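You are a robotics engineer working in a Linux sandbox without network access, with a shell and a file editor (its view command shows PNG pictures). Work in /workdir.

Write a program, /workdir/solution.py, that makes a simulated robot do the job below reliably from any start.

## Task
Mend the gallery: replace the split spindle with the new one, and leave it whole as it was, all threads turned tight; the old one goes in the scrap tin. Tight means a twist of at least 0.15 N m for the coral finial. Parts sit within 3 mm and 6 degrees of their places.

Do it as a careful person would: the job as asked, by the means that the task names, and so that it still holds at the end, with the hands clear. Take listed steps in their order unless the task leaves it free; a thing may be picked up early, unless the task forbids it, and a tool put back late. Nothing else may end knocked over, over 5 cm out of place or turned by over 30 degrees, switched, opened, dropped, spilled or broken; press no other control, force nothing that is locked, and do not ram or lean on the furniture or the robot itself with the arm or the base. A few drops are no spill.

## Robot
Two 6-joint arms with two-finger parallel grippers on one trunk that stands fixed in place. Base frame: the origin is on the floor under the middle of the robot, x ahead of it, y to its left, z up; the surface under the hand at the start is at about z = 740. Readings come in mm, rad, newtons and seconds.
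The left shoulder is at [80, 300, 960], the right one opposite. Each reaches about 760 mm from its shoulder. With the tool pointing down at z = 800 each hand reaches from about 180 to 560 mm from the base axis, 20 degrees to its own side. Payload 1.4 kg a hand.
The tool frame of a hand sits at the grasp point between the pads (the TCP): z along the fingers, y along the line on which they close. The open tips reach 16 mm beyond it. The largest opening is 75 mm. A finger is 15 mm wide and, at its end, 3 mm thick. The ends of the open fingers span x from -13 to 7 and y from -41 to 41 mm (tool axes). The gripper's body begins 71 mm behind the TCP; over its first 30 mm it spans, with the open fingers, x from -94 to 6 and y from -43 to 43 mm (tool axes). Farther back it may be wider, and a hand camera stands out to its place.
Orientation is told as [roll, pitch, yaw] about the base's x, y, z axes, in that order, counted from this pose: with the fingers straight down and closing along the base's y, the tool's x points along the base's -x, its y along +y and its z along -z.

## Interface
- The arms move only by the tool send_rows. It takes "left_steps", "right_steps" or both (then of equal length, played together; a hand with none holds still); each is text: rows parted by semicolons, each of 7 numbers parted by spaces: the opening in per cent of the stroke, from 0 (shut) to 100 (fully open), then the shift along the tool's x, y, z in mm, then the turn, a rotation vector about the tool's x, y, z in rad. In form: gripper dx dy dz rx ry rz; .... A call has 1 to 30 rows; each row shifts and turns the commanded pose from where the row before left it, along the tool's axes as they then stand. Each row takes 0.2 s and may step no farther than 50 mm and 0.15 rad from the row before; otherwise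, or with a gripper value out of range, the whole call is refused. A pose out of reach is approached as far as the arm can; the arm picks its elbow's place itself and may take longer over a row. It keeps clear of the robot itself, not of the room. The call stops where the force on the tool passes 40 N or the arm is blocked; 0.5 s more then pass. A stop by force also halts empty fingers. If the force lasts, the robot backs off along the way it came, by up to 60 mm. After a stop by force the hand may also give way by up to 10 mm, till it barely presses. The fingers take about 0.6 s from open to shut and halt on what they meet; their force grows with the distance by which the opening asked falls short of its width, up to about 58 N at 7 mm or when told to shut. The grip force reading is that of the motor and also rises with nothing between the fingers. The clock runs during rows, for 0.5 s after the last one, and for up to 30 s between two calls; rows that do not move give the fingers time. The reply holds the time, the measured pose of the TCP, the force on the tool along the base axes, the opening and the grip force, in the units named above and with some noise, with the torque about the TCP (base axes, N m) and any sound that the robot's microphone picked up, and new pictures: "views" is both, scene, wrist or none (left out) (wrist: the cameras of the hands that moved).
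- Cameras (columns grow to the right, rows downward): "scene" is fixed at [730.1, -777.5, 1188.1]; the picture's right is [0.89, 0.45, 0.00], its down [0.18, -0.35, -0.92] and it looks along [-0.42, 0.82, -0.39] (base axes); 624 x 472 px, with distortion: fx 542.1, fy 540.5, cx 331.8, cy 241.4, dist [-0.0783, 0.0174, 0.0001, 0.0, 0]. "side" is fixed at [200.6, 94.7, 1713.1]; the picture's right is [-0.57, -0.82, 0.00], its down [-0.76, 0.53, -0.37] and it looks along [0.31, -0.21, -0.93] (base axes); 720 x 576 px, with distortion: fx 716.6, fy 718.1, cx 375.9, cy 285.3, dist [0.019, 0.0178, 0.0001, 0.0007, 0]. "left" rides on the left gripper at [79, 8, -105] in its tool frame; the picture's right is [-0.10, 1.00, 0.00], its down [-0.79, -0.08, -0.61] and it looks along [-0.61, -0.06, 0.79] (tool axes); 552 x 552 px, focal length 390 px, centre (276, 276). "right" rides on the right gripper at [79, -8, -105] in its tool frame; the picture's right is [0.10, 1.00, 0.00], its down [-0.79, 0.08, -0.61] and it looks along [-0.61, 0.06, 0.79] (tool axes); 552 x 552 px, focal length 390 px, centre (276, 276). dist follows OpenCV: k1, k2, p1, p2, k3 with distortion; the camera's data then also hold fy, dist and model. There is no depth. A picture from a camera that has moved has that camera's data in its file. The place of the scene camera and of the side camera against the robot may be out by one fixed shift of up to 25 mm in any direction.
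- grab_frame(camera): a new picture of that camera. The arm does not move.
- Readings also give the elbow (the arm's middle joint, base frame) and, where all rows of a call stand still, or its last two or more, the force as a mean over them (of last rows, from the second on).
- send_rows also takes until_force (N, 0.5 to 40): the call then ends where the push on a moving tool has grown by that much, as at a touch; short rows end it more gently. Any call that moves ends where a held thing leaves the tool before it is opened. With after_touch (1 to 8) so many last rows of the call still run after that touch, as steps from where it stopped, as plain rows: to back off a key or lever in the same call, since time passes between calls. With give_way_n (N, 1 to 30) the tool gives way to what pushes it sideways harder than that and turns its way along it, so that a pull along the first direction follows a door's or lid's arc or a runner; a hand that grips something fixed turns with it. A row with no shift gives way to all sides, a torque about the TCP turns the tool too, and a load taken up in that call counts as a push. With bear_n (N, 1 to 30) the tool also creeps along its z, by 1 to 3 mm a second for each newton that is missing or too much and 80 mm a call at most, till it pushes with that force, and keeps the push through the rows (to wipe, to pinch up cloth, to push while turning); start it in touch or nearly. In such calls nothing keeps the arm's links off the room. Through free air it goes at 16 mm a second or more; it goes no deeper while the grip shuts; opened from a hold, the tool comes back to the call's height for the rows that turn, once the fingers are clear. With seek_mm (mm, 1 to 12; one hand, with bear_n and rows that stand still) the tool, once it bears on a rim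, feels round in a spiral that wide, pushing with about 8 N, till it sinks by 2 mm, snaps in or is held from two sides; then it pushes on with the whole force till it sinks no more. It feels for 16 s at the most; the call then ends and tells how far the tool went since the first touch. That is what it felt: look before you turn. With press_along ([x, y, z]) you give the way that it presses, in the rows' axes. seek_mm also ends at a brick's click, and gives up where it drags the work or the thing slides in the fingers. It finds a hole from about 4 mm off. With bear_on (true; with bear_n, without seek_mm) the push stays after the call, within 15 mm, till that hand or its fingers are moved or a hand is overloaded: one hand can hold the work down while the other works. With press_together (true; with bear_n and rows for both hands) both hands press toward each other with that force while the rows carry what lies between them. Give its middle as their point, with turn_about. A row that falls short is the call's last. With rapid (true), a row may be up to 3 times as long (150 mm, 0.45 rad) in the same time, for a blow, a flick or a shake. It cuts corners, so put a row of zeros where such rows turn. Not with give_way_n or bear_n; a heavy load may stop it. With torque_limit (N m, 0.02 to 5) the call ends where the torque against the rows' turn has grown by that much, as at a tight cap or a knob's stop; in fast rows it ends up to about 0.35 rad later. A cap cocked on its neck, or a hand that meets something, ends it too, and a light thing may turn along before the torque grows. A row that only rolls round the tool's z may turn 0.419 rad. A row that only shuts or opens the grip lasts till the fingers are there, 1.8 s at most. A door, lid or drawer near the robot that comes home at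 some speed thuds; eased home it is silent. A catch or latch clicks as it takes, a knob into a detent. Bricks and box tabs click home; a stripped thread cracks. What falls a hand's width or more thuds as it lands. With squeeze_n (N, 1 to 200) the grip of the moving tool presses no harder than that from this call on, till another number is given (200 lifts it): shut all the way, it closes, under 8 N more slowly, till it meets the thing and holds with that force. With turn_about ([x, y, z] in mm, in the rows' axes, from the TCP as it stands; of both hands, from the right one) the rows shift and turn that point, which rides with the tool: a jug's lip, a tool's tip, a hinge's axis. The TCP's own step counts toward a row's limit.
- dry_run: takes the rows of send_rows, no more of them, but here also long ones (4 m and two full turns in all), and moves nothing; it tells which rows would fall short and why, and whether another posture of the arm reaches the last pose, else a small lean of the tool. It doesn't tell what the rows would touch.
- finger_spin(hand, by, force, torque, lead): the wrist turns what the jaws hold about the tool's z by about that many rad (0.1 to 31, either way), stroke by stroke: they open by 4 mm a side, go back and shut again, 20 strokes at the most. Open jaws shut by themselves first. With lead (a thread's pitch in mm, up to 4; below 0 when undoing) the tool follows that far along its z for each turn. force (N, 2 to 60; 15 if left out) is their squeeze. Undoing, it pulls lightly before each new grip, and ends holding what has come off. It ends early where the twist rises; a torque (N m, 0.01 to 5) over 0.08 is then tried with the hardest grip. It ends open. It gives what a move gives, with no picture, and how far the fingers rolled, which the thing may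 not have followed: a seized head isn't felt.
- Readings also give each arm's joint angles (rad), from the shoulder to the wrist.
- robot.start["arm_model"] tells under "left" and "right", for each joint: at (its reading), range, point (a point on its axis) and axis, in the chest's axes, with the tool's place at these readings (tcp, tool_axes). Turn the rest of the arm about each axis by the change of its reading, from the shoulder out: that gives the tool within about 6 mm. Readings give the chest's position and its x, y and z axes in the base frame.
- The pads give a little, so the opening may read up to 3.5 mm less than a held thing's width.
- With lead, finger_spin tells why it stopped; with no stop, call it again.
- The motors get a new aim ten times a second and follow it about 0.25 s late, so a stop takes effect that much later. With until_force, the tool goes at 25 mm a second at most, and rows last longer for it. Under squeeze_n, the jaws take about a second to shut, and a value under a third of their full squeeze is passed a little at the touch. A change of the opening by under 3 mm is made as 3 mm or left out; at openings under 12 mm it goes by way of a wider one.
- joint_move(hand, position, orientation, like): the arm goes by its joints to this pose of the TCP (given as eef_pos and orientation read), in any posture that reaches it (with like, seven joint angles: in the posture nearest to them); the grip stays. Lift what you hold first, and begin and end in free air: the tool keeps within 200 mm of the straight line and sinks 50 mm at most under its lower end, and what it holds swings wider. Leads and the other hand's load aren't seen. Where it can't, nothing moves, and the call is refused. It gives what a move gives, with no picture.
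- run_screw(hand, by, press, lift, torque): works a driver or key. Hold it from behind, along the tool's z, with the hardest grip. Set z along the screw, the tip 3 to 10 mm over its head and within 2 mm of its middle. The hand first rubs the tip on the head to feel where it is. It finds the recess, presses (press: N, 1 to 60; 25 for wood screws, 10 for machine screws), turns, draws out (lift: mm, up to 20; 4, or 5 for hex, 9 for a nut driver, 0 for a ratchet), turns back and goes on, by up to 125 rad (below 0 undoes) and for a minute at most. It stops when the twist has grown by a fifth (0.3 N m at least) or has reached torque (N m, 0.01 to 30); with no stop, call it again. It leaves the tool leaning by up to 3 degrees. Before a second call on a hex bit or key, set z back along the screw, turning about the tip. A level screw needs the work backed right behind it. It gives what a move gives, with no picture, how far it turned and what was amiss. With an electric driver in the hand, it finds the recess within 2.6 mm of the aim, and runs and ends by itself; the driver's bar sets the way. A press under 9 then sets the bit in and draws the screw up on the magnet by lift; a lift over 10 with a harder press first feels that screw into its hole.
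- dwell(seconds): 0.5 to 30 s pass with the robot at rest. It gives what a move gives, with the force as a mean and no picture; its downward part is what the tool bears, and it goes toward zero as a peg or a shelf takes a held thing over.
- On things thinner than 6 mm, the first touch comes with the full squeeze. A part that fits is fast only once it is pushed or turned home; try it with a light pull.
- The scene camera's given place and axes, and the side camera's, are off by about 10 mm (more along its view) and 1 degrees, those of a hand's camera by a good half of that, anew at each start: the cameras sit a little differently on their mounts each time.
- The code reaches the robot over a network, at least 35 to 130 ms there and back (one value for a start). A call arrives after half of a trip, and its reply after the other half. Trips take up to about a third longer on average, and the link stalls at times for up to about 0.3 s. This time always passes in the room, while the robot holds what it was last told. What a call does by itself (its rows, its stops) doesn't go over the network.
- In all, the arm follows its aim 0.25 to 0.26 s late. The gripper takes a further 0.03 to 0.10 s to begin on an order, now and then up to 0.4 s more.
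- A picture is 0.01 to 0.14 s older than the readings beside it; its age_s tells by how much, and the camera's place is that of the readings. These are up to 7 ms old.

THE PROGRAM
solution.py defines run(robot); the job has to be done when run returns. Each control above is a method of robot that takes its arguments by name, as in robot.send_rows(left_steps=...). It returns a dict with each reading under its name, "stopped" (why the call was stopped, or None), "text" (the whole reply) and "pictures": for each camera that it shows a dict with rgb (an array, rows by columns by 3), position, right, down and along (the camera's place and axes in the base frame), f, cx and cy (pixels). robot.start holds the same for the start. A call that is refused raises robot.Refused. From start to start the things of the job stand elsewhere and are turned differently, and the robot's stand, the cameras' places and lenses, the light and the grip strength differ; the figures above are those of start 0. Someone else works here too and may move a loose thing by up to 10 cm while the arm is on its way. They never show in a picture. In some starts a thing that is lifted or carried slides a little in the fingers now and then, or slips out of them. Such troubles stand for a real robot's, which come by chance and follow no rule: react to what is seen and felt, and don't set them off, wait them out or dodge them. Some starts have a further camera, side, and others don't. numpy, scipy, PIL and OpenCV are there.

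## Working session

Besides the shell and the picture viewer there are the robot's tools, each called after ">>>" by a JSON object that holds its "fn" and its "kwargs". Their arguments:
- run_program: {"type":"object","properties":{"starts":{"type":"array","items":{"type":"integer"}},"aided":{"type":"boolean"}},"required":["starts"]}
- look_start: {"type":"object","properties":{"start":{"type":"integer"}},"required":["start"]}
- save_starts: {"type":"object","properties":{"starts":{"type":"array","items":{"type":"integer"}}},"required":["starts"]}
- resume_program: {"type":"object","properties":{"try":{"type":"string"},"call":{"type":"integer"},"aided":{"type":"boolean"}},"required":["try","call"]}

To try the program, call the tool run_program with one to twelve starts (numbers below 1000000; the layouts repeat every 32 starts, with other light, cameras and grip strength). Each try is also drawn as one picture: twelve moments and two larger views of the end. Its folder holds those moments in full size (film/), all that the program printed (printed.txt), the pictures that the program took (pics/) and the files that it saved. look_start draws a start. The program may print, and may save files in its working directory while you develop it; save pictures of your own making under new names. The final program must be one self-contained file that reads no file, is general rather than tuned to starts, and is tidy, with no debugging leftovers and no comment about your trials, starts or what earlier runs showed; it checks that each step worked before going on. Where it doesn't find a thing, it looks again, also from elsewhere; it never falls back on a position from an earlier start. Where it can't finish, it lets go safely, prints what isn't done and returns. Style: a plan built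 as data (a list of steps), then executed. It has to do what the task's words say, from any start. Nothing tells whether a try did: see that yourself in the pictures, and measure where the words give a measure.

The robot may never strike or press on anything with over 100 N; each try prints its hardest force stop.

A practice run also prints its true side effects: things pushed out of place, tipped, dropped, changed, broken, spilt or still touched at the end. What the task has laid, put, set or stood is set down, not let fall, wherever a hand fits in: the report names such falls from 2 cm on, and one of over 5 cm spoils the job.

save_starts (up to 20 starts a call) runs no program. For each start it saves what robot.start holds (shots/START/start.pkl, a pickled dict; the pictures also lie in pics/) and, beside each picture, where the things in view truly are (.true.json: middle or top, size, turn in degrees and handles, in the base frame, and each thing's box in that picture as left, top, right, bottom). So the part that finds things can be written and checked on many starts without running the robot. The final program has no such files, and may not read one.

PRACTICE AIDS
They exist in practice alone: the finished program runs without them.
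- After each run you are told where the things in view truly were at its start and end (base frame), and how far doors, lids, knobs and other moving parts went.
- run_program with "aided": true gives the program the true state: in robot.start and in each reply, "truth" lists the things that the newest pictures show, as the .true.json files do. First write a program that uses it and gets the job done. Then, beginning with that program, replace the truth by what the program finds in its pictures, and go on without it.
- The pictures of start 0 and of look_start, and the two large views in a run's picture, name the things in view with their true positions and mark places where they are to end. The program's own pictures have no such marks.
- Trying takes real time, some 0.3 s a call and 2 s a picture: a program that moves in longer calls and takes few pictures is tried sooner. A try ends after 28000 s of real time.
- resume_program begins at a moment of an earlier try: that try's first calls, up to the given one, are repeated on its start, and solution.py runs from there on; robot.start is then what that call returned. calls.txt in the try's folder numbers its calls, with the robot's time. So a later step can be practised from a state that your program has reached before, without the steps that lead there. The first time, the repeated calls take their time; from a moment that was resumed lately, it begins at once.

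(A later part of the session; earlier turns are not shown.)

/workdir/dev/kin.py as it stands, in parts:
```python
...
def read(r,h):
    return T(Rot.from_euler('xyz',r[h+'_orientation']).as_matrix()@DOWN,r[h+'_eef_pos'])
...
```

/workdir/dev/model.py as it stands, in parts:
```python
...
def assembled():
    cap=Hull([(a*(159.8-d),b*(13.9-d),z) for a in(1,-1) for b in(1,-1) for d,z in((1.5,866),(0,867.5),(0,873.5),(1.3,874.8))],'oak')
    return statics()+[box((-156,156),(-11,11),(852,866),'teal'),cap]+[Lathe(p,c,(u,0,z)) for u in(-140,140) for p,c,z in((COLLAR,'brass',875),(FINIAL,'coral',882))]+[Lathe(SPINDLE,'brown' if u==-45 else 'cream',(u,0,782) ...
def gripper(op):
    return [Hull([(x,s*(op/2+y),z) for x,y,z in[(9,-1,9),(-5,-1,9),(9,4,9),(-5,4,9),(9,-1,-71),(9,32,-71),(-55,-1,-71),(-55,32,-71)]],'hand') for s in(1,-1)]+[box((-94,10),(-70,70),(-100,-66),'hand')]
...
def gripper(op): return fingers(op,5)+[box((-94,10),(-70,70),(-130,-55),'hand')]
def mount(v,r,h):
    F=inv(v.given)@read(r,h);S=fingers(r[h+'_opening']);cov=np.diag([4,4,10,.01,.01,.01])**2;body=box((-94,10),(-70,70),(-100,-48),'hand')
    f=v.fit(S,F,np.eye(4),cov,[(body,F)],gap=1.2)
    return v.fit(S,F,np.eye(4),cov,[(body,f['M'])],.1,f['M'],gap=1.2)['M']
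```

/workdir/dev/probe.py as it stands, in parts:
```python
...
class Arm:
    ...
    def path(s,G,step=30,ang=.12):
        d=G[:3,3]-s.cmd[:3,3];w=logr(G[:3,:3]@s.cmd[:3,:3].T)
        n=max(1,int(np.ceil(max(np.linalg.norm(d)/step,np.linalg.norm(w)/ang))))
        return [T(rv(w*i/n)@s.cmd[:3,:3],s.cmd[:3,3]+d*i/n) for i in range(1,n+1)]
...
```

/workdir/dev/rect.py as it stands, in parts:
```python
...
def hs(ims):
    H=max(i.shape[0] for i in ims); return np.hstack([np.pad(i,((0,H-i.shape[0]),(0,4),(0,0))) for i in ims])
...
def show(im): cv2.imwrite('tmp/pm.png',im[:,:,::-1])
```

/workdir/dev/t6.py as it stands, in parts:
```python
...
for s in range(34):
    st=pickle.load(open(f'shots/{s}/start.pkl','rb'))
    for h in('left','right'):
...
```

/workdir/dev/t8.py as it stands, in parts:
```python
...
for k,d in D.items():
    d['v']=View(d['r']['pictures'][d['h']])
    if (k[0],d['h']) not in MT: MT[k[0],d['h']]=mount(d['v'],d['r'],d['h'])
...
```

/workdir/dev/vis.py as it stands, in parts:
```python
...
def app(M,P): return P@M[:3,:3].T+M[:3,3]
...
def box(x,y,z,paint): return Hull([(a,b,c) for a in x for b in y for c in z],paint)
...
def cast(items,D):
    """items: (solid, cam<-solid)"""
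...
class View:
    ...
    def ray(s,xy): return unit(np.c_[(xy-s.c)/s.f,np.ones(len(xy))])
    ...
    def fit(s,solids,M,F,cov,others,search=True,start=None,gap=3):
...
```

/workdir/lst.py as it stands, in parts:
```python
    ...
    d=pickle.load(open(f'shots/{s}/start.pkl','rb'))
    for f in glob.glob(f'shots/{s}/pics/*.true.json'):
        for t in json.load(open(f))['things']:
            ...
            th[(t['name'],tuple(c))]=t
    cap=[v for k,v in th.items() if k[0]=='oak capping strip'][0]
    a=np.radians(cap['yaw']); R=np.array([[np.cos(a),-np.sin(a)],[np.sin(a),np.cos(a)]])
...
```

```bash
cd /workdir; cat > dev/t11.py <<'E'
import sys,pickle,json,glob
sys.path[:0]=['dev','.']
from rect import *
from model import *
np.set_printoptions(precision=2,suppress=True,linewidth=200)
ims=[]
for s,c in((0,'scene'),(6,'scene'),(15,'side')):
    p=pickle.load(open(f'shots/{s}/start.pkl','rb'))['pictures'][c];v=View(p);im=p['rgb'].copy()
    b=box((-90,130),(-400,400),(845,890),'x')
    for a,e,_,_ in b.edges:
        P=app(inv(v.given),np.linspace(a,e,40));P=P[P[:,2]>100]
        for q in cv2.projectPoints(P,np.zeros(3),np.zeros(3),np.array([[p['f'],0,p['cx']],[0,p['fy'],p['cy']],[0,0,1]]),p['dist'])[0][:,0]: cv2.circle(im,tuple(q.astype(int).tolist()),1,(255,0,0),-1)
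    ims.append(im)
show(hs(ims))
# colours from hand cameras at the starts
S=assembled()+[box((200,375),(-40,60),(752,766),'wood')];C={}
for s in range(34):
    st=pickle.load(open(f'shots/{s}/start.pkl','rb'))
    cap=[t for f in glob.glob(f'shots/{s}/pics/*.true.json') for t in json.load(open(f))['things'] if t['name']=='oak capping strip'][0]
    G=T(rv([0,0,np.radians(cap['yaw'])]),cap['centre'][:2]+[0])
    v=View(st['pictures']['right']);F=mount(v,st,'right');oth=[(x,F) for x in gripper(75)];cov=np.diag([8,8,8,.05,.05,.05])**2
    f=v.fit(S,F@inv(read(st,'right'))@G,F,cov,oth);f=f and v.fit(S,f['M'],F,cov/4,oth)
    if not f or f['good']<.7 or f['n']<300: continue
    g=np.stack(np.meshgrid(np.arange(0,552,2),np.arange(0,552,2)),-1).reshape(-1,2)
    it=[(x,f['M']) for x in S]+oth;d,w=cast(it,v.ray(g));names=np.array([x.paint for x,_ in it]+['none'])[w].reshape(276,276)
    for n in set(names.ravel()):
        m=cv2.erode((names==n).astype(np.uint8),np.ones((3,3)))>0
        if m.sum()>15: h=v.hue[::2,::2][m];C.setdefault(n,[]).append(np.r_[np.median(h,0),np.subtract(*np.percentile(h,[84,16],0))/2,np.median(v.img[::2,::2,0][m])])
for n,c in C.items(): c=np.array(c);print(n,len(c),c.mean(0),c.min(0),c.max(0))
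E
export OMP_NUM_THREADS=1; python3 dev/t11.py
```

```text
cream 28 [  0.04  -0.19   0.04   0.03 150.29] [ -0.03  -0.27   0.02   0.01 114.22] [  0.12  -0.12   0.05   0.08 232.48]
brown 9 [ 0.27 -0.41  0.06  0.07 68.65] [ 0.21 -0.49  0.04  0.05 44.76] [ 0.34 -0.36  0.07  0.09 93.17]
teal 28 [ -0.6    0.03   0.05   0.01 133.96] [ -0.66  -0.04   0.02   0.01 105.72] [ -0.5    0.09   0.07   0.01 162.11]
hand 28 [ 0.03 -0.05  0.02  0.03 56.61] [-0.02 -0.13  0.02  0.02 41.44] [ 0.12  0.01  0.03  0.04 72.55]
wood 28 [  0.16  -0.31   0.02   0.03 152.01] [  0.11  -0.37   0.01   0.03 111.3 ] [  0.24  -0.25   0.02   0.04 185.59]
none 28 [  0.03  -0.06   0.05   0.23 147.98] [ -0.02  -0.21   0.01   0.01 107.9 ] [  0.12   0.03   0.11   0.58 191.19]
oak 20 [ 0.38 -0.53  0.03  0.04 78.56] [ 0.32 -0.61  0.02  0.02 55.6 ] [  0.47  -0.43   0.04   0.06 111.98]
coral 11 [ 0.59 -0.39  0.02  0.02 82.37] [ 0.54 -0.47  0.01  0.01 65.63] [  0.67  -0.33   0.03   0.04 105.36]
brass 14 [ 0.27 -0.78  0.06  0.11 82.9 ] [ 0.2  -0.89  0.04  0.08 52.81] [  0.35  -0.72   0.09   0.19 111.24]
```

View /workdir/tmp/pm.png

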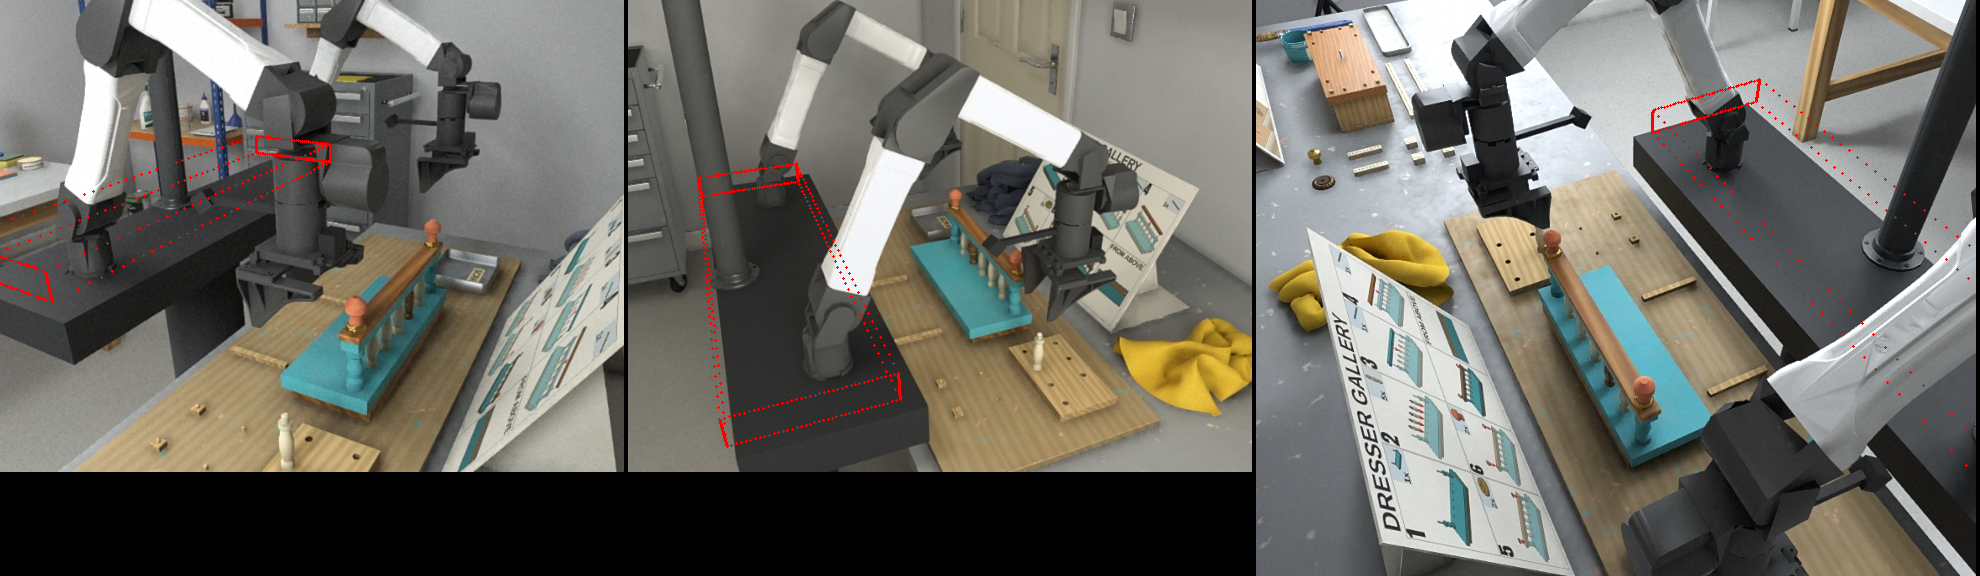

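```bash
cd /workdir; ls; ls dev runs; cat solution.py; cat dev/kin.py
```

```text
dev
lst.py
lv.py
mont.py
pics
pm.py
runs
shots
solution.py
start0
tmp
dev:
__pycache__
geo.py
kin.py
model.py
probe.py
rect.py
t1.py
t10.py
t11.py
t2.py
t3.py
t4.py
t5.py
t6.py
t7.py
t8.py
t9.py
vis.py

runs:
003_start3
004_start3
004_start35
005_start12
005_start3
import sys
sys.path.insert(0,'/workdir/dev')
from probe import *
def run(robot):
    sys.stdout=open('out.txt','w')
    a=Arm(robot,'right');k=Kin(robot.start,'right');rng=np.random.default_rng(0)
    a.by([0,0,90],'up')
    R=[]
    for P in (tool([330,-290,985],0,20),tool([480,-150,990],70,30)):
        a.go(P,'mv');q0=k.ik(P)[0]
        def do(qs,tag):
            r=a.play([k.fk(q) for q in qs],tag);M=read(r,'right');q=k.ik(M,q0)[0]
            R.append((tag,np.degrees(q-qs[-1]),M[:3,3]-a.cmd[:3,3],np.array(r['right_contact_force'])))
        for s in(1,-1,1,-1):
            do([q0+np.radians(s*x)*np.ones(6) for x in np.linspace(-1,1.2,8)],f'slow{s}')
        for s in(1,-1):
            for x in np.linspace(-1,1.2,12): do([q0+np.radians(s*x)*np.ones(6)],f'step{s}')
        for A,n,hold in((.5,10,1),(.8,12,1),(1.2,14,1),(.6,10,2)):
            for i in range(6):
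                q=q0+np.radians(rng.normal(size=6)*.8)
                do([q,q]+[q+np.radians(A*(1-j/n)*(-1)**j)*np.array([1,1,-1,1,1,1]) for j in range(n) for _ in range(hold)]+[q],f'dither{A}_{hold}')
    pickle.dump(R,open('R.pkl','wb'));sys.stdout.flush()
import numpy as np
from scipy.spatial.transform import Rotation as Rot
DOWN=np.diag([-1.,1.,-1.])
def rv(v): return Rot.from_rotvec(v).as_matrix()
def logr(R): return Rot.from_matrix(R).as_rotvec()
def T(R=np.eye(3),p=(0,0,0)):
    M=np.eye(4);M[:3,:3]=R;M[:3,3]=p;return M
def inv(M): return T(M[:3,:3].T,-M[:3,:3].T@M[:3,3])
def tool(p,yaw=0,tilt=0,roll=0):
    return T(rv([0,0,np.radians(yaw)])@rv([0,-np.radians(tilt),0])@rv([np.radians(roll),0,0])@DOWN,p)
def read(r,h):
    return T(Rot.from_euler('xyz',r[h+'_orientation']).as_matrix()@DOWN,r[h+'_eef_pos'])
class Kin:
    def __init__(s,start,h):
        m=start['arm_model'][h]; k=[0,1,3,4,5,6]
        c=np.array(start['chest position'])
        s.at=np.array(m['at'])[k]; s.rng=np.array(m['range'])[k]
        s.pt=np.array(m['point'])[k]+c; s.ax=np.array(m['axis'])[k]; s.ax/=np.linalg.norm(s.ax,axis=1)[:,None]
        s.home=T(Rot.from_matrix(np.array(m['tool_axes']).T).as_matrix(),np.array(m['tcp'])+c)
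    def fk(s,q,jac=False):
        M=np.eye(4);A=[];P=[]
        Rs=Rot.from_rotvec(s.ax*(q-s.at)[:,None]).as_matrix()
        for i in range(6):
            A.append(M[:3,:3]@s.ax[i]);P.append(M[:3,:3]@s.pt[i]+M[:3,3])
            M=M@T(Rs[i],s.pt[i]-Rs[i]@s.pt[i])
        M=M@s.home
        if not jac: return M
        A=np.array(A);P=np.array(P)
        return M,np.vstack([np.cross(A,M[:3,3]-P).T,A.T]),P
    def ik(s,G,q=None):
        q=(s.at if q is None else q).copy()
        W=np.array([1,1,1,200,200,200.])
        for it in range(60):
            M,J,_=s.fk(q,True)
            e=np.r_[G[:3,3]-M[:3,3],logr(G[:3,:3]@M[:3,:3].T)]*W
            if np.abs(e).max()<0.02: break
            J=J*W[:,None]
            d=np.linalg.solve(J.T@J+25*np.eye(6),J.T@e)
            q=np.clip(q+d*min(1,0.4/np.abs(d).max()),s.rng[:,0],s.rng[:,1])
        return q,np.linalg.norm(e)
```

```bash
cd /workdir; cat dev/vis.py; cat dev/model.py; cat dev/probe.py
```

```text
import numpy as np, cv2
from scipy.spatial import ConvexHull
from kin import *
def unit(v): return v/np.maximum(np.linalg.norm(v,axis=-1,keepdims=True),1e-9)
def at(x=0,y=0,z=0): return T(p=(x,y,z))
def app(M,P): return P@M[:3,:3].T+M[:3,3]
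def expm(x): return T(rv(x[3:]),x[:3])
def logm(M): return np.r_[M[:3,3],logr(M[:3,:3])]

class Hull:
    def __init__(s,pts,paint):
        s.paint=paint; pts=np.array(pts,float); h=ConvexHull(pts); s.planes=h.equations
        s.mid=(pts.max(0)+pts.min(0))/2; s.radius=np.linalg.norm(pts-s.mid,axis=1).max()
        s.edges=[(*pts[np.delete(h.simplices[i],k)],h.equations[i,:3],h.equations[j,:3]) for i,nb in enumerate(h.neighbors) for k,j in enumerate(nb) if i<j and h.equations[i,:3]@h.equations[j,:3]<.9999]
    def outline(s,eye,gap):
        out=[np.zeros((0,10))]
        for a,b,n,m in s.edges:
            d=unit(eye-a); f,g=n@d,m@d
            crease=min(f,g)>0
            if max(f,g)<=0 or crease and (n@m>.3 or min(f,g)<.1): continue
            k=max(1,int(np.linalg.norm(b-a)/gap))
            P=a+np.outer((np.arange(k)+.5)/k,b-a)
            o=n+m if crease else n*abs(g)+m*abs(f)
            out.append(np.hstack([P,np.tile(np.r_[unit(b-a),unit(o),crease],(k,1))]))
        return np.vstack(out)
    def hit(s,eye,D):
        num=-(s.planes[:,:3]@eye+s.planes[:,3]); den=D@s.planes[:,:3].T
        t=num/np.where(abs(den)<1e-9,1e-9,den)
        near=np.where(den<=-1e-9,t,-np.inf).max(1); far=np.where(den>-1e-9,t,np.inf).min(1)
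        return np.where((near<far)&(near>0),near,np.inf)
def box(x,y,z,paint): return Hull([(a,b,c) for a in x for b in y for c in z],paint)
class Lathe:
    def __init__(s,prof,paint,foot=(0,0,0)):
        s.paint=paint; s.prof=p=np.array(prof,float); s.foot=np.array(foot,float)
        d=unit(np.diff(p,axis=0)); s.normal=np.c_[d[:,1],-d[:,0]]
        zc=(p[:,1].max()+p[:,1].min())/2
        s.mid=s.foot+[0,0,zc]; s.radius=np.hypot(p[:,0],p[:,1]-zc).max()
    def outline(s,eye,gap):
        e=eye-s.foot; rho=np.hypot(e[0],e[1])+1e-9; az=np.arctan2(e[1],e[0]); out=[np.zeros((0,10))]
        def spin(rz,th):
            rz=np.atleast_2d(rz)
            return np.column_stack(np.broadcast_arrays(rz[:,0]*np.cos(th+az),rz[:,0]*np.sin(th+az),rz[:,1]))
        for a,b,n in zip(s.prof,s.prof[1:],s.normal):
            c=n[0]*a[0]+n[1]*(a[1]-e[2])
            k=int(round(np.linalg.norm(b-a)/gap))
            if abs(c)<abs(n[0])*rho and k:
                for th in np.arccos(c/(n[0]*rho))*np.array([1,-1]):
                    th=np.full(k,th)
                    out.append(np.c_[spin(a+np.outer((np.arange(k)+.5)/k,b-a),th)+s.foot,spin(unit(b-a),th),spin(n,th),np.zeros(k)])
        for a,n,m in zip(s.prof[1:],s.normal,s.normal[1:]):
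            if n[0]*m[1]-n[1]*m[0]<=0: continue
            k=max(8,int(2*np.pi*a[0]/gap)); th=(np.arange(k)+.5)*2*np.pi/k
            P=spin(a,th); N,M=spin(n,th),spin(m,th)
            f,g=((e-P)*N).sum(1),((e-P)*M).sum(1)
            out.append(np.c_[P+s.foot,spin([1,0],th+np.pi/2),unit(N*abs(g)[:,None]+M*abs(f)[:,None]),np.zeros(k)][f*g<0])
        return np.vstack(out)
    def hit(s,eye,D):
        e=eye-s.foot; a,b=s.prof[:-1],s.prof[1:]; nr,nz=s.normal.T
        u=(s.normal*a).sum(1)-nz*e[2]; w=-np.outer(D[:,2],nz)
        dd,de,ee=(D[:,:2]**2).sum(1)[:,None],(D[:,:2]@e[:2])[:,None],e[:2]@e[:2]
        A=nr**2*dd-w*w; B=nr**2*de-u*w; C=nr**2*ee-u*u
        A=np.where(abs(A)<1e-12,1e-12,A); disc=B*B-A*C; root=np.sqrt(np.maximum(disc,0)); best=np.full(len(D),np.inf)
        lo,hi=np.minimum(a,b)-.01,np.maximum(a,b)+.01
        for t in((-B-root)/A,(-B+root)/A):
            r=np.sqrt(np.maximum(dd*t*t+2*de*t+ee,0)); z=e[2]+t*D[:,2:]
            ok=(disc>-1e-6)&(t>0)&(r>lo[:,0])&(r<hi[:,0])&(z>lo[:,1])&(z<hi[:,1])
            best=np.minimum(best,np.where(ok,t,np.inf).min(1))
        return best
def cast(items,D):
    """items: (solid, cam<-solid)"""
    depth=np.full(len(D),np.inf); who=np.full(len(D),-1)
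    for i,(s,M) in enumerate(items):
        c=app(M,s.mid); k=np.flatnonzero(c@c-np.maximum(D@c,0)**2<s.radius**2+1)
        if len(k):
            t=s.hit(inv(M)[:3,3],D[k]@M[:3,:3]); m=t<depth[k]
            depth[k[m]]=t[m]; who[k[m]]=i
    return depth,who
PAINTS={'teal':((-.8,.1),(.4,.2)),'wood':((.17,-.33),(.1,.17)),'oak':((.4,-.65),(.14,.25)),'coral':((.55,-.2),(.2,.13)),
 'brass':((.2,-.8),(.15,.4)),'cream':((0,-.12),(.1,.06)),'brown':((.37,-.5),(.17,.2)),'steel':((0,0),(.1,.1)),'dark':((.2,-.3),(.3,.4)),'hand':((0,0),(.2,.2))}
def sample(img,xy):
    f=xy.reshape(-1,xy.shape[-2],2).astype(np.float32)
    return cv2.remap(img,f,None,cv2.INTER_LINEAR,borderMode=cv2.BORDER_REPLICATE).reshape(xy.shape[:-1]+img.shape[2:])
class View:
    def __init__(s,pic):
        s.rgb=pic['rgb']; s.f=pic['f']; s.c=np.array([pic['cx'],pic['cy']])-.5
        s.given=T(Rot.from_matrix(np.c_[pic['right'],pic['down'],pic['along']]).as_matrix(),pic['position'])
        im=cv2.GaussianBlur(s.rgb.astype(np.float32),(0,0),.6)
        s.img=im@np.array([[.3,.59,.11],[.6,-.6,0],[-.3,-.3,.6]],np.float32).T
        L=np.log(cv2.GaussianBlur(im,(0,0),.8)+6); s.hue=L[...,[0,2]]-L[...,1:2]
        gx,gy=cv2.Sobel(s.img,-1,1,0)/8,cv2.Sobel(s.img,-1,0,1)/8
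        a,b,c=(gx*gx).sum(2),(gy*gy).sum(2),(gx*gy).sum(2)
        s.maps={('edge',0):np.dstack([a-b,2*c])/(a+b+30)[...,None]}
    def map(s,name,blur=0):
        if (name,blur) not in s.maps:
            if blur: m=cv2.GaussianBlur(s.map(name),(0,0),blur)
            else:
                mu,sd=np.float32(PAINTS[name]); m=1/(1+((((s.hue-mu)/sd)**2).sum(2)/2)**2)
                if name=='dark': m=m*(s.img[...,0]<80)
                if name=='hand': m=m*np.clip((130-s.img[...,0])/50,0,1)
            s.maps[name,blur]=m
        return s.maps[name,blur]
    def px(s,P): return P[...,:2]/np.maximum(P[...,2:],1e-3)*s.f+s.c
    def ray(s,xy): return unit(np.c_[(xy-s.c)/s.f,np.ones(len(xy))])
    def inside(s,xy,m=5): return ((xy>m)&(xy<np.array(s.rgb.shape[1::-1])-1-m)).all(-1)
    def edges(s,solids,M,others,gap=3):
        eye=inv(M)[:3,3]
        E=[x.outline(eye,gap*max(np.linalg.norm(eye-x.mid),100)/s.f*(2 if x.radius>60 else 1)) for x in solids]
        own=np.repeat(np.arange(len(E)),[len(e) for e in E]); E=np.vstack(E)
        P=app(M,E[:,:3]); xy=s.px(P); k=(P[:,2]>20)&s.inside(xy)
        E,P,xy,own=E[k],P[k],xy[k],own[k]
        t=unit(s.px(P+E[:,3:6]@M[:3,:3].T*.1)-xy); n=np.c_[t[:,1],-t[:,0]]
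        n*=np.where(((s.px(P+E[:,6:9]@M[:3,:3].T*.1)-xy)*n).sum(1)<0,-1,1)[:,None]
        items=[(x,M) for x in solids]+others
        d,w=cast(items,s.ray(np.vstack([xy-1.5*n,xy+3*n])))
        N=len(xy); dist=np.linalg.norm(P,axis=1); crease=E[:,9]>0
        k=(w[:N]==own)&(d[:N]>dist*.96-4)&(d[N:]>dist*.94)&((w[N:]!=own)|crease|(d[N:]>dist+8))
        paints=np.array([x.paint for x,_ in items]+['none'])
        k&=(paints[own]!='hand')|(paints[w[N:]]!='hand')
        return dict(P=E[k,:3],xy=xy[k],n=n[k],own=own[k],paint=paints[own[k]],back=paints[w[N:][k]],crease=crease[k])
    def jac(s,F,Q):
        """pixel motion of the points Q (given in frame F) per twist in F"""
        P=app(F,Q); z=P[:,2]
        A=np.zeros((len(P),2,3)); A[:,0,0]=A[:,1,1]=s.f/z; A[:,:,2]=-s.f*P[:,:2]/z[:,None]**2
        A=A@F[:3,:3]
        return np.concatenate([A,np.cross(Q[:,None,:],A)],2)
    def search(s,e,M,F,cov,rng,n=1500):
        k=rng.permutation(len(e['xy']))[:300]; e={a:b[k] for a,b in e.items()}
        J=s.jac(F,app(inv(F)@M,e['P'])); L=np.linalg.cholesky(cov); JL=(J@L).reshape(-1,6).astype(np.float32)
        nn=e['n'].astype(np.float32); two=np.c_[nn[:,0]**2-nn[:,1]**2,2*nn[:,0]*nn[:,1]]
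        w,V=np.linalg.eigh(JL.T@JL/len(J)); spread=np.sqrt(np.maximum(w,1e-9))
        Z=np.zeros((1,6)); step=np.ones(6)*1.2
        for blur in(8,4,4,2,2,1,1):
            if blur>1 and blur>spread.max()*.5: continue
            Z=np.vstack([Z,Z[rng.integers(len(Z),size=n)]+(rng.normal(size=(n,6))*step)@V.T])
            xy=e['xy'].astype(np.float32)+(Z.astype(np.float32)@JL.T).reshape(len(Z),-1,2)
            sc=(sample(s.map('edge',blur),xy)*two).sum(2)*np.sqrt(blur)
            for p in set(e['paint']):
                k=e['paint']==p; m=s.map(p,blur/2); o=nn[k]*(1.5+blur/2)
                sc[:,k]+=sample(m,xy[:,k]-o)-sample(m,xy[:,k]+o)*(e['back'][k]!=p)
            sc=sc.mean(1)-.004*(Z**2).sum(1)
            Z=Z[np.argsort(-sc)[:25]]; step=np.minimum(.7,blur*.5/spread); n=600
        return L@Z[0]
    def snap(s,xy,n,reach):
        o=np.arange(-reach-1,reach+1.01,.5); t=np.c_[n[:,1],-n[:,0]]
        prof=sum(sample(s.img,(xy+t*a)[:,None]+n[:,None]*o[:,None]) for a in(-1,0,1))/3
        g=np.linalg.norm(prof[:,2:]-prof[:,:-2],axis=2); o=o[1:-1]
        g=cv2.GaussianBlur(g,(5,1),1.0,borderType=cv2.BORDER_REPLICATE)
        a,b,c=g[:,:-2],g[:,1:-1],g[:,2:]; o=o[1:-1]
        val=np.where((b>a)&(b>=c),b*np.exp(-(o/reach)**2*1.5),0); i=val.argmax(1); r=np.arange(len(i))
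        a,b,c=a[r,i],b[r,i],c[r,i]
        return o[i]+.25*(a-c)/np.minimum(a-2*b+c,-1e-6)*(val[r,i]>0),np.where(val[r,i]>0,b*b/(b*b+25),0)
    def fit(s,solids,M,F,cov,others,search=True,start=None,gap=3):
        rng=np.random.default_rng(0); info=np.linalg.inv(cov); x=np.zeros(6); B=inv(F)@M
        if start is not None: M=start
        if search:
            e=s.edges(solids,M,others)
            if len(e['xy'])<8: return None
            x=s.search(e,M,F,cov*search,rng)
        x=logm(expm(x)@inv(F)@M@inv(B))
        for it,reach in enumerate((4,3,2.5)):
            M=F@expm(x)@B
            if it<2: e=s.edges(solids,M,others,gap)
            if len(e['xy'])<8: return None
            xy=s.px(app(M,e['P'])); off,w0=s.snap(xy,e['n'],reach); goal=xy+e['n']*off[:,None]
            for k in range(4):
                Q=app(expm(x)@B,e['P']); r=((goal-s.px(app(F,Q)))*e['n']).sum(1)
                J=np.einsum('ni,nij->nj',e['n'],s.jac(F,Q))
                w=w0/(1+(r/(2.0,1.2,.8)[it])**2)**2
                H=(J.T*w)@J
                x=x+np.linalg.solve(H+info,J.T@(w*r)-info@x)
        e.update(goal=goal,r=r,w=w,w0=w0,J=J)
        return dict(M=F@expm(x)@B,x=x,H=H,e=e,good=np.mean((abs(r)<1)&(w0>.3)),n=len(r),chi=x@info@x)
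def draw(view,es,scale=2,crop=None):
    im=cv2.resize(view.rgb,None,fx=scale,fy=scale,interpolation=cv2.INTER_CUBIC)
    for e in es:
        xy=e['goal']-e['n']*e['r'][:,None] if 'goal' in e else e['xy']
        for i,p in enumerate(xy):
            ok='r' not in e or (abs(e['r'][i])<1 and e['w0'][i]>.3)
            cv2.circle(im,tuple((((p+.5)*scale-.5)*16).astype(int)),int(10+scale*2),(0,0,255) if ok else (255,0,0),-1,cv2.LINE_AA,4)
    if crop is not None:
        c,h=crop; x,y=np.clip((np.array(c)-h).astype(int),0,552-2*h)*scale; im=im[y:y+2*h*scale,x:x+2*h*scale]
    return im[::-1,::-1]
from vis import *
FINIAL=[(0,0),(8,0),(8,2.5),(6.5,6),(7.9,13.4),(12.4,17),(12.4,26),(4,34),(0,34)]
COLLAR=[(0,0),(11.7,0),(11.7,4.1),(7.8,7),(0,7)]
SPINDLE=[(0,0),(3,0),(4,1.5),(4,10),(7.5,10),(7.5,16),(5.2,19),(8,34),(8,46),(5.2,60.7),(7.5,63.8),(7.5,70),(4,70),(4,78.5),(3,80),(0,80)]
POST=[(0,0),(11,0),(11,12),(7,16),(10.4,30),(7,44),(11,48),(11,60),(0,60)]
def disc(r,foot): return Lathe([(0,0),(r,0),(r,.05),(0,.05)],'dark',foot)
def statics():
    return [box((-160,160),(-95,25),(772,792),'teal'),box((-430,430),(-235,105),(740,751.5),'wood')]+[Lathe(POST,'teal',(u,0,792)) for u in(-140,140)]
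def assembled():
    cap=Hull([(a*(159.8-d),b*(13.9-d),z) for a in(1,-1) for b in(1,-1) for d,z in((1.5,866),(0,867.5),(0,873.5),(1.3,874.8))],'oak')
    return statics()+[box((-156,156),(-11,11),(852,866),'teal'),cap]+[Lathe(p,c,(u,0,z)) for u in(-140,140) for p,c,z in((COLLAR,'brass',875),(FINIAL,'coral',882))]+[Lathe(SPINDLE,'brown' if u==-45 else 'cream',(u,0,782)) for u in range(-90,91,45)]+[Lathe(SPINDLE,'cream',(265,-20,756))]
def gripper(op):
    return [Hull([(x,s*(op/2+y),z) for x,y,z in[(9,-1,9),(-5,-1,9),(9,4,9),(-5,4,9),(9,-1,-71),(9,32,-71),(-55,-1,-71),(-55,32,-71)]],'hand') for s in(1,-1)]+[box((-94,10),(-70,70),(-100,-66),'hand')]
FINGER=[(15.8,-4.2,2.8),(9.5,-10.8,3.1),(-9.35,-25,6.9),(-35,-40,17),(-70,-60,31)]
def fingers(op,n=4):
    return [Hull([(x,s*(op/2+y),z) for z,b,d in l for x,y in((6.5,0),(6.5,d),(b,0),(b,2))],'hand') for s in(1,-1) for l in(FINGER[:3],FINGER[2:n])]
def gripper(op): return fingers(op,5)+[box((-94,10),(-70,70),(-130,-55),'hand')]
def mount(v,r,h):
    F=inv(v.given)@read(r,h);S=fingers(r[h+'_opening']);cov=np.diag([4,4,10,.01,.01,.01])**2;body=box((-94,10),(-70,70),(-100,-48),'hand')
    f=v.fit(S,F,np.eye(4),cov,[(body,F)],gap=1.2)
    return v.fit(S,F,np.eye(4),cov,[(body,f['M'])],.1,f['M'],gap=1.2)['M']
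import sys,pickle,os,time
from kin import *
np.set_printoptions(precision=2,suppress=True,linewidth=200)
LOG=[]
class Arm:
    def __init__(s,robot,h):
        s.r=robot;s.h=h;s.cmd=read(robot.start,h);s.g=100;s.last=robot.start
    def rows(s,poses):
        out=[];cur=s.cmd
        for P in poses:
            D=inv(cur)@P
            out.append(' '.join([f'{s.g:.1f}']+[f'{x:.3f}' for x in D[:3,3]]+[f'{x:.5f}' for x in logr(D[:3,:3])]));cur=P
        return ';'.join(out)
    def path(s,G,step=30,ang=.12):
        d=G[:3,3]-s.cmd[:3,3];w=logr(G[:3,:3]@s.cmd[:3,:3].T)
        n=max(1,int(np.ceil(max(np.linalg.norm(d)/step,np.linalg.norm(w)/ang))))
        return [T(rv(w*i/n)@s.cmd[:3,:3],s.cmd[:3,3]+d*i/n) for i in range(1,n+1)]
    def play(s,P,tag='',**k):
        for i in range(0,len(P),30):
            c=P[i:i+30]
            kk=dict(k)
            if i+30<len(P): kk.pop('views',None)
            r=s.r.send_rows(**{s.h+'_steps':s.rows(c)},**kk);s.cmd=c[-1]
        s.note(r,tag);return r
    def note(s,r,tag):
        s.last=r;M=read(r,s.h)
        print(len(LOG),tag,f"t={r['time']:.1f}",'cmd',s.cmd[:3,3],'err',M[:3,3]-s.cmd[:3,3],np.degrees(logr(M[:3,:3]@s.cmd[:3,:3].T)),'F',r[s.h+'_contact_force'],r[s.h+'_ft_torque'],'op',r[s.h+'_opening'],r[s.h+'_gripper_force'],r['stopped'] or '')
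        LOG.append(dict(tag=tag,h=s.h,cmd=s.cmd.copy(),r=r))
    def go(s,G,tag='',step=30,ang=.12,still=0,**k):
        P=s.path(G,step,ang);return s.play(P+[G]*still,tag,**k)
    def by(s,d,tag='',**k):
        G=s.cmd.copy();G[:3,3]+=d;return s.go(G,tag,**k)
def save(n='log.pkl'): pickle.dump(LOG,open(n,'wb'))
```

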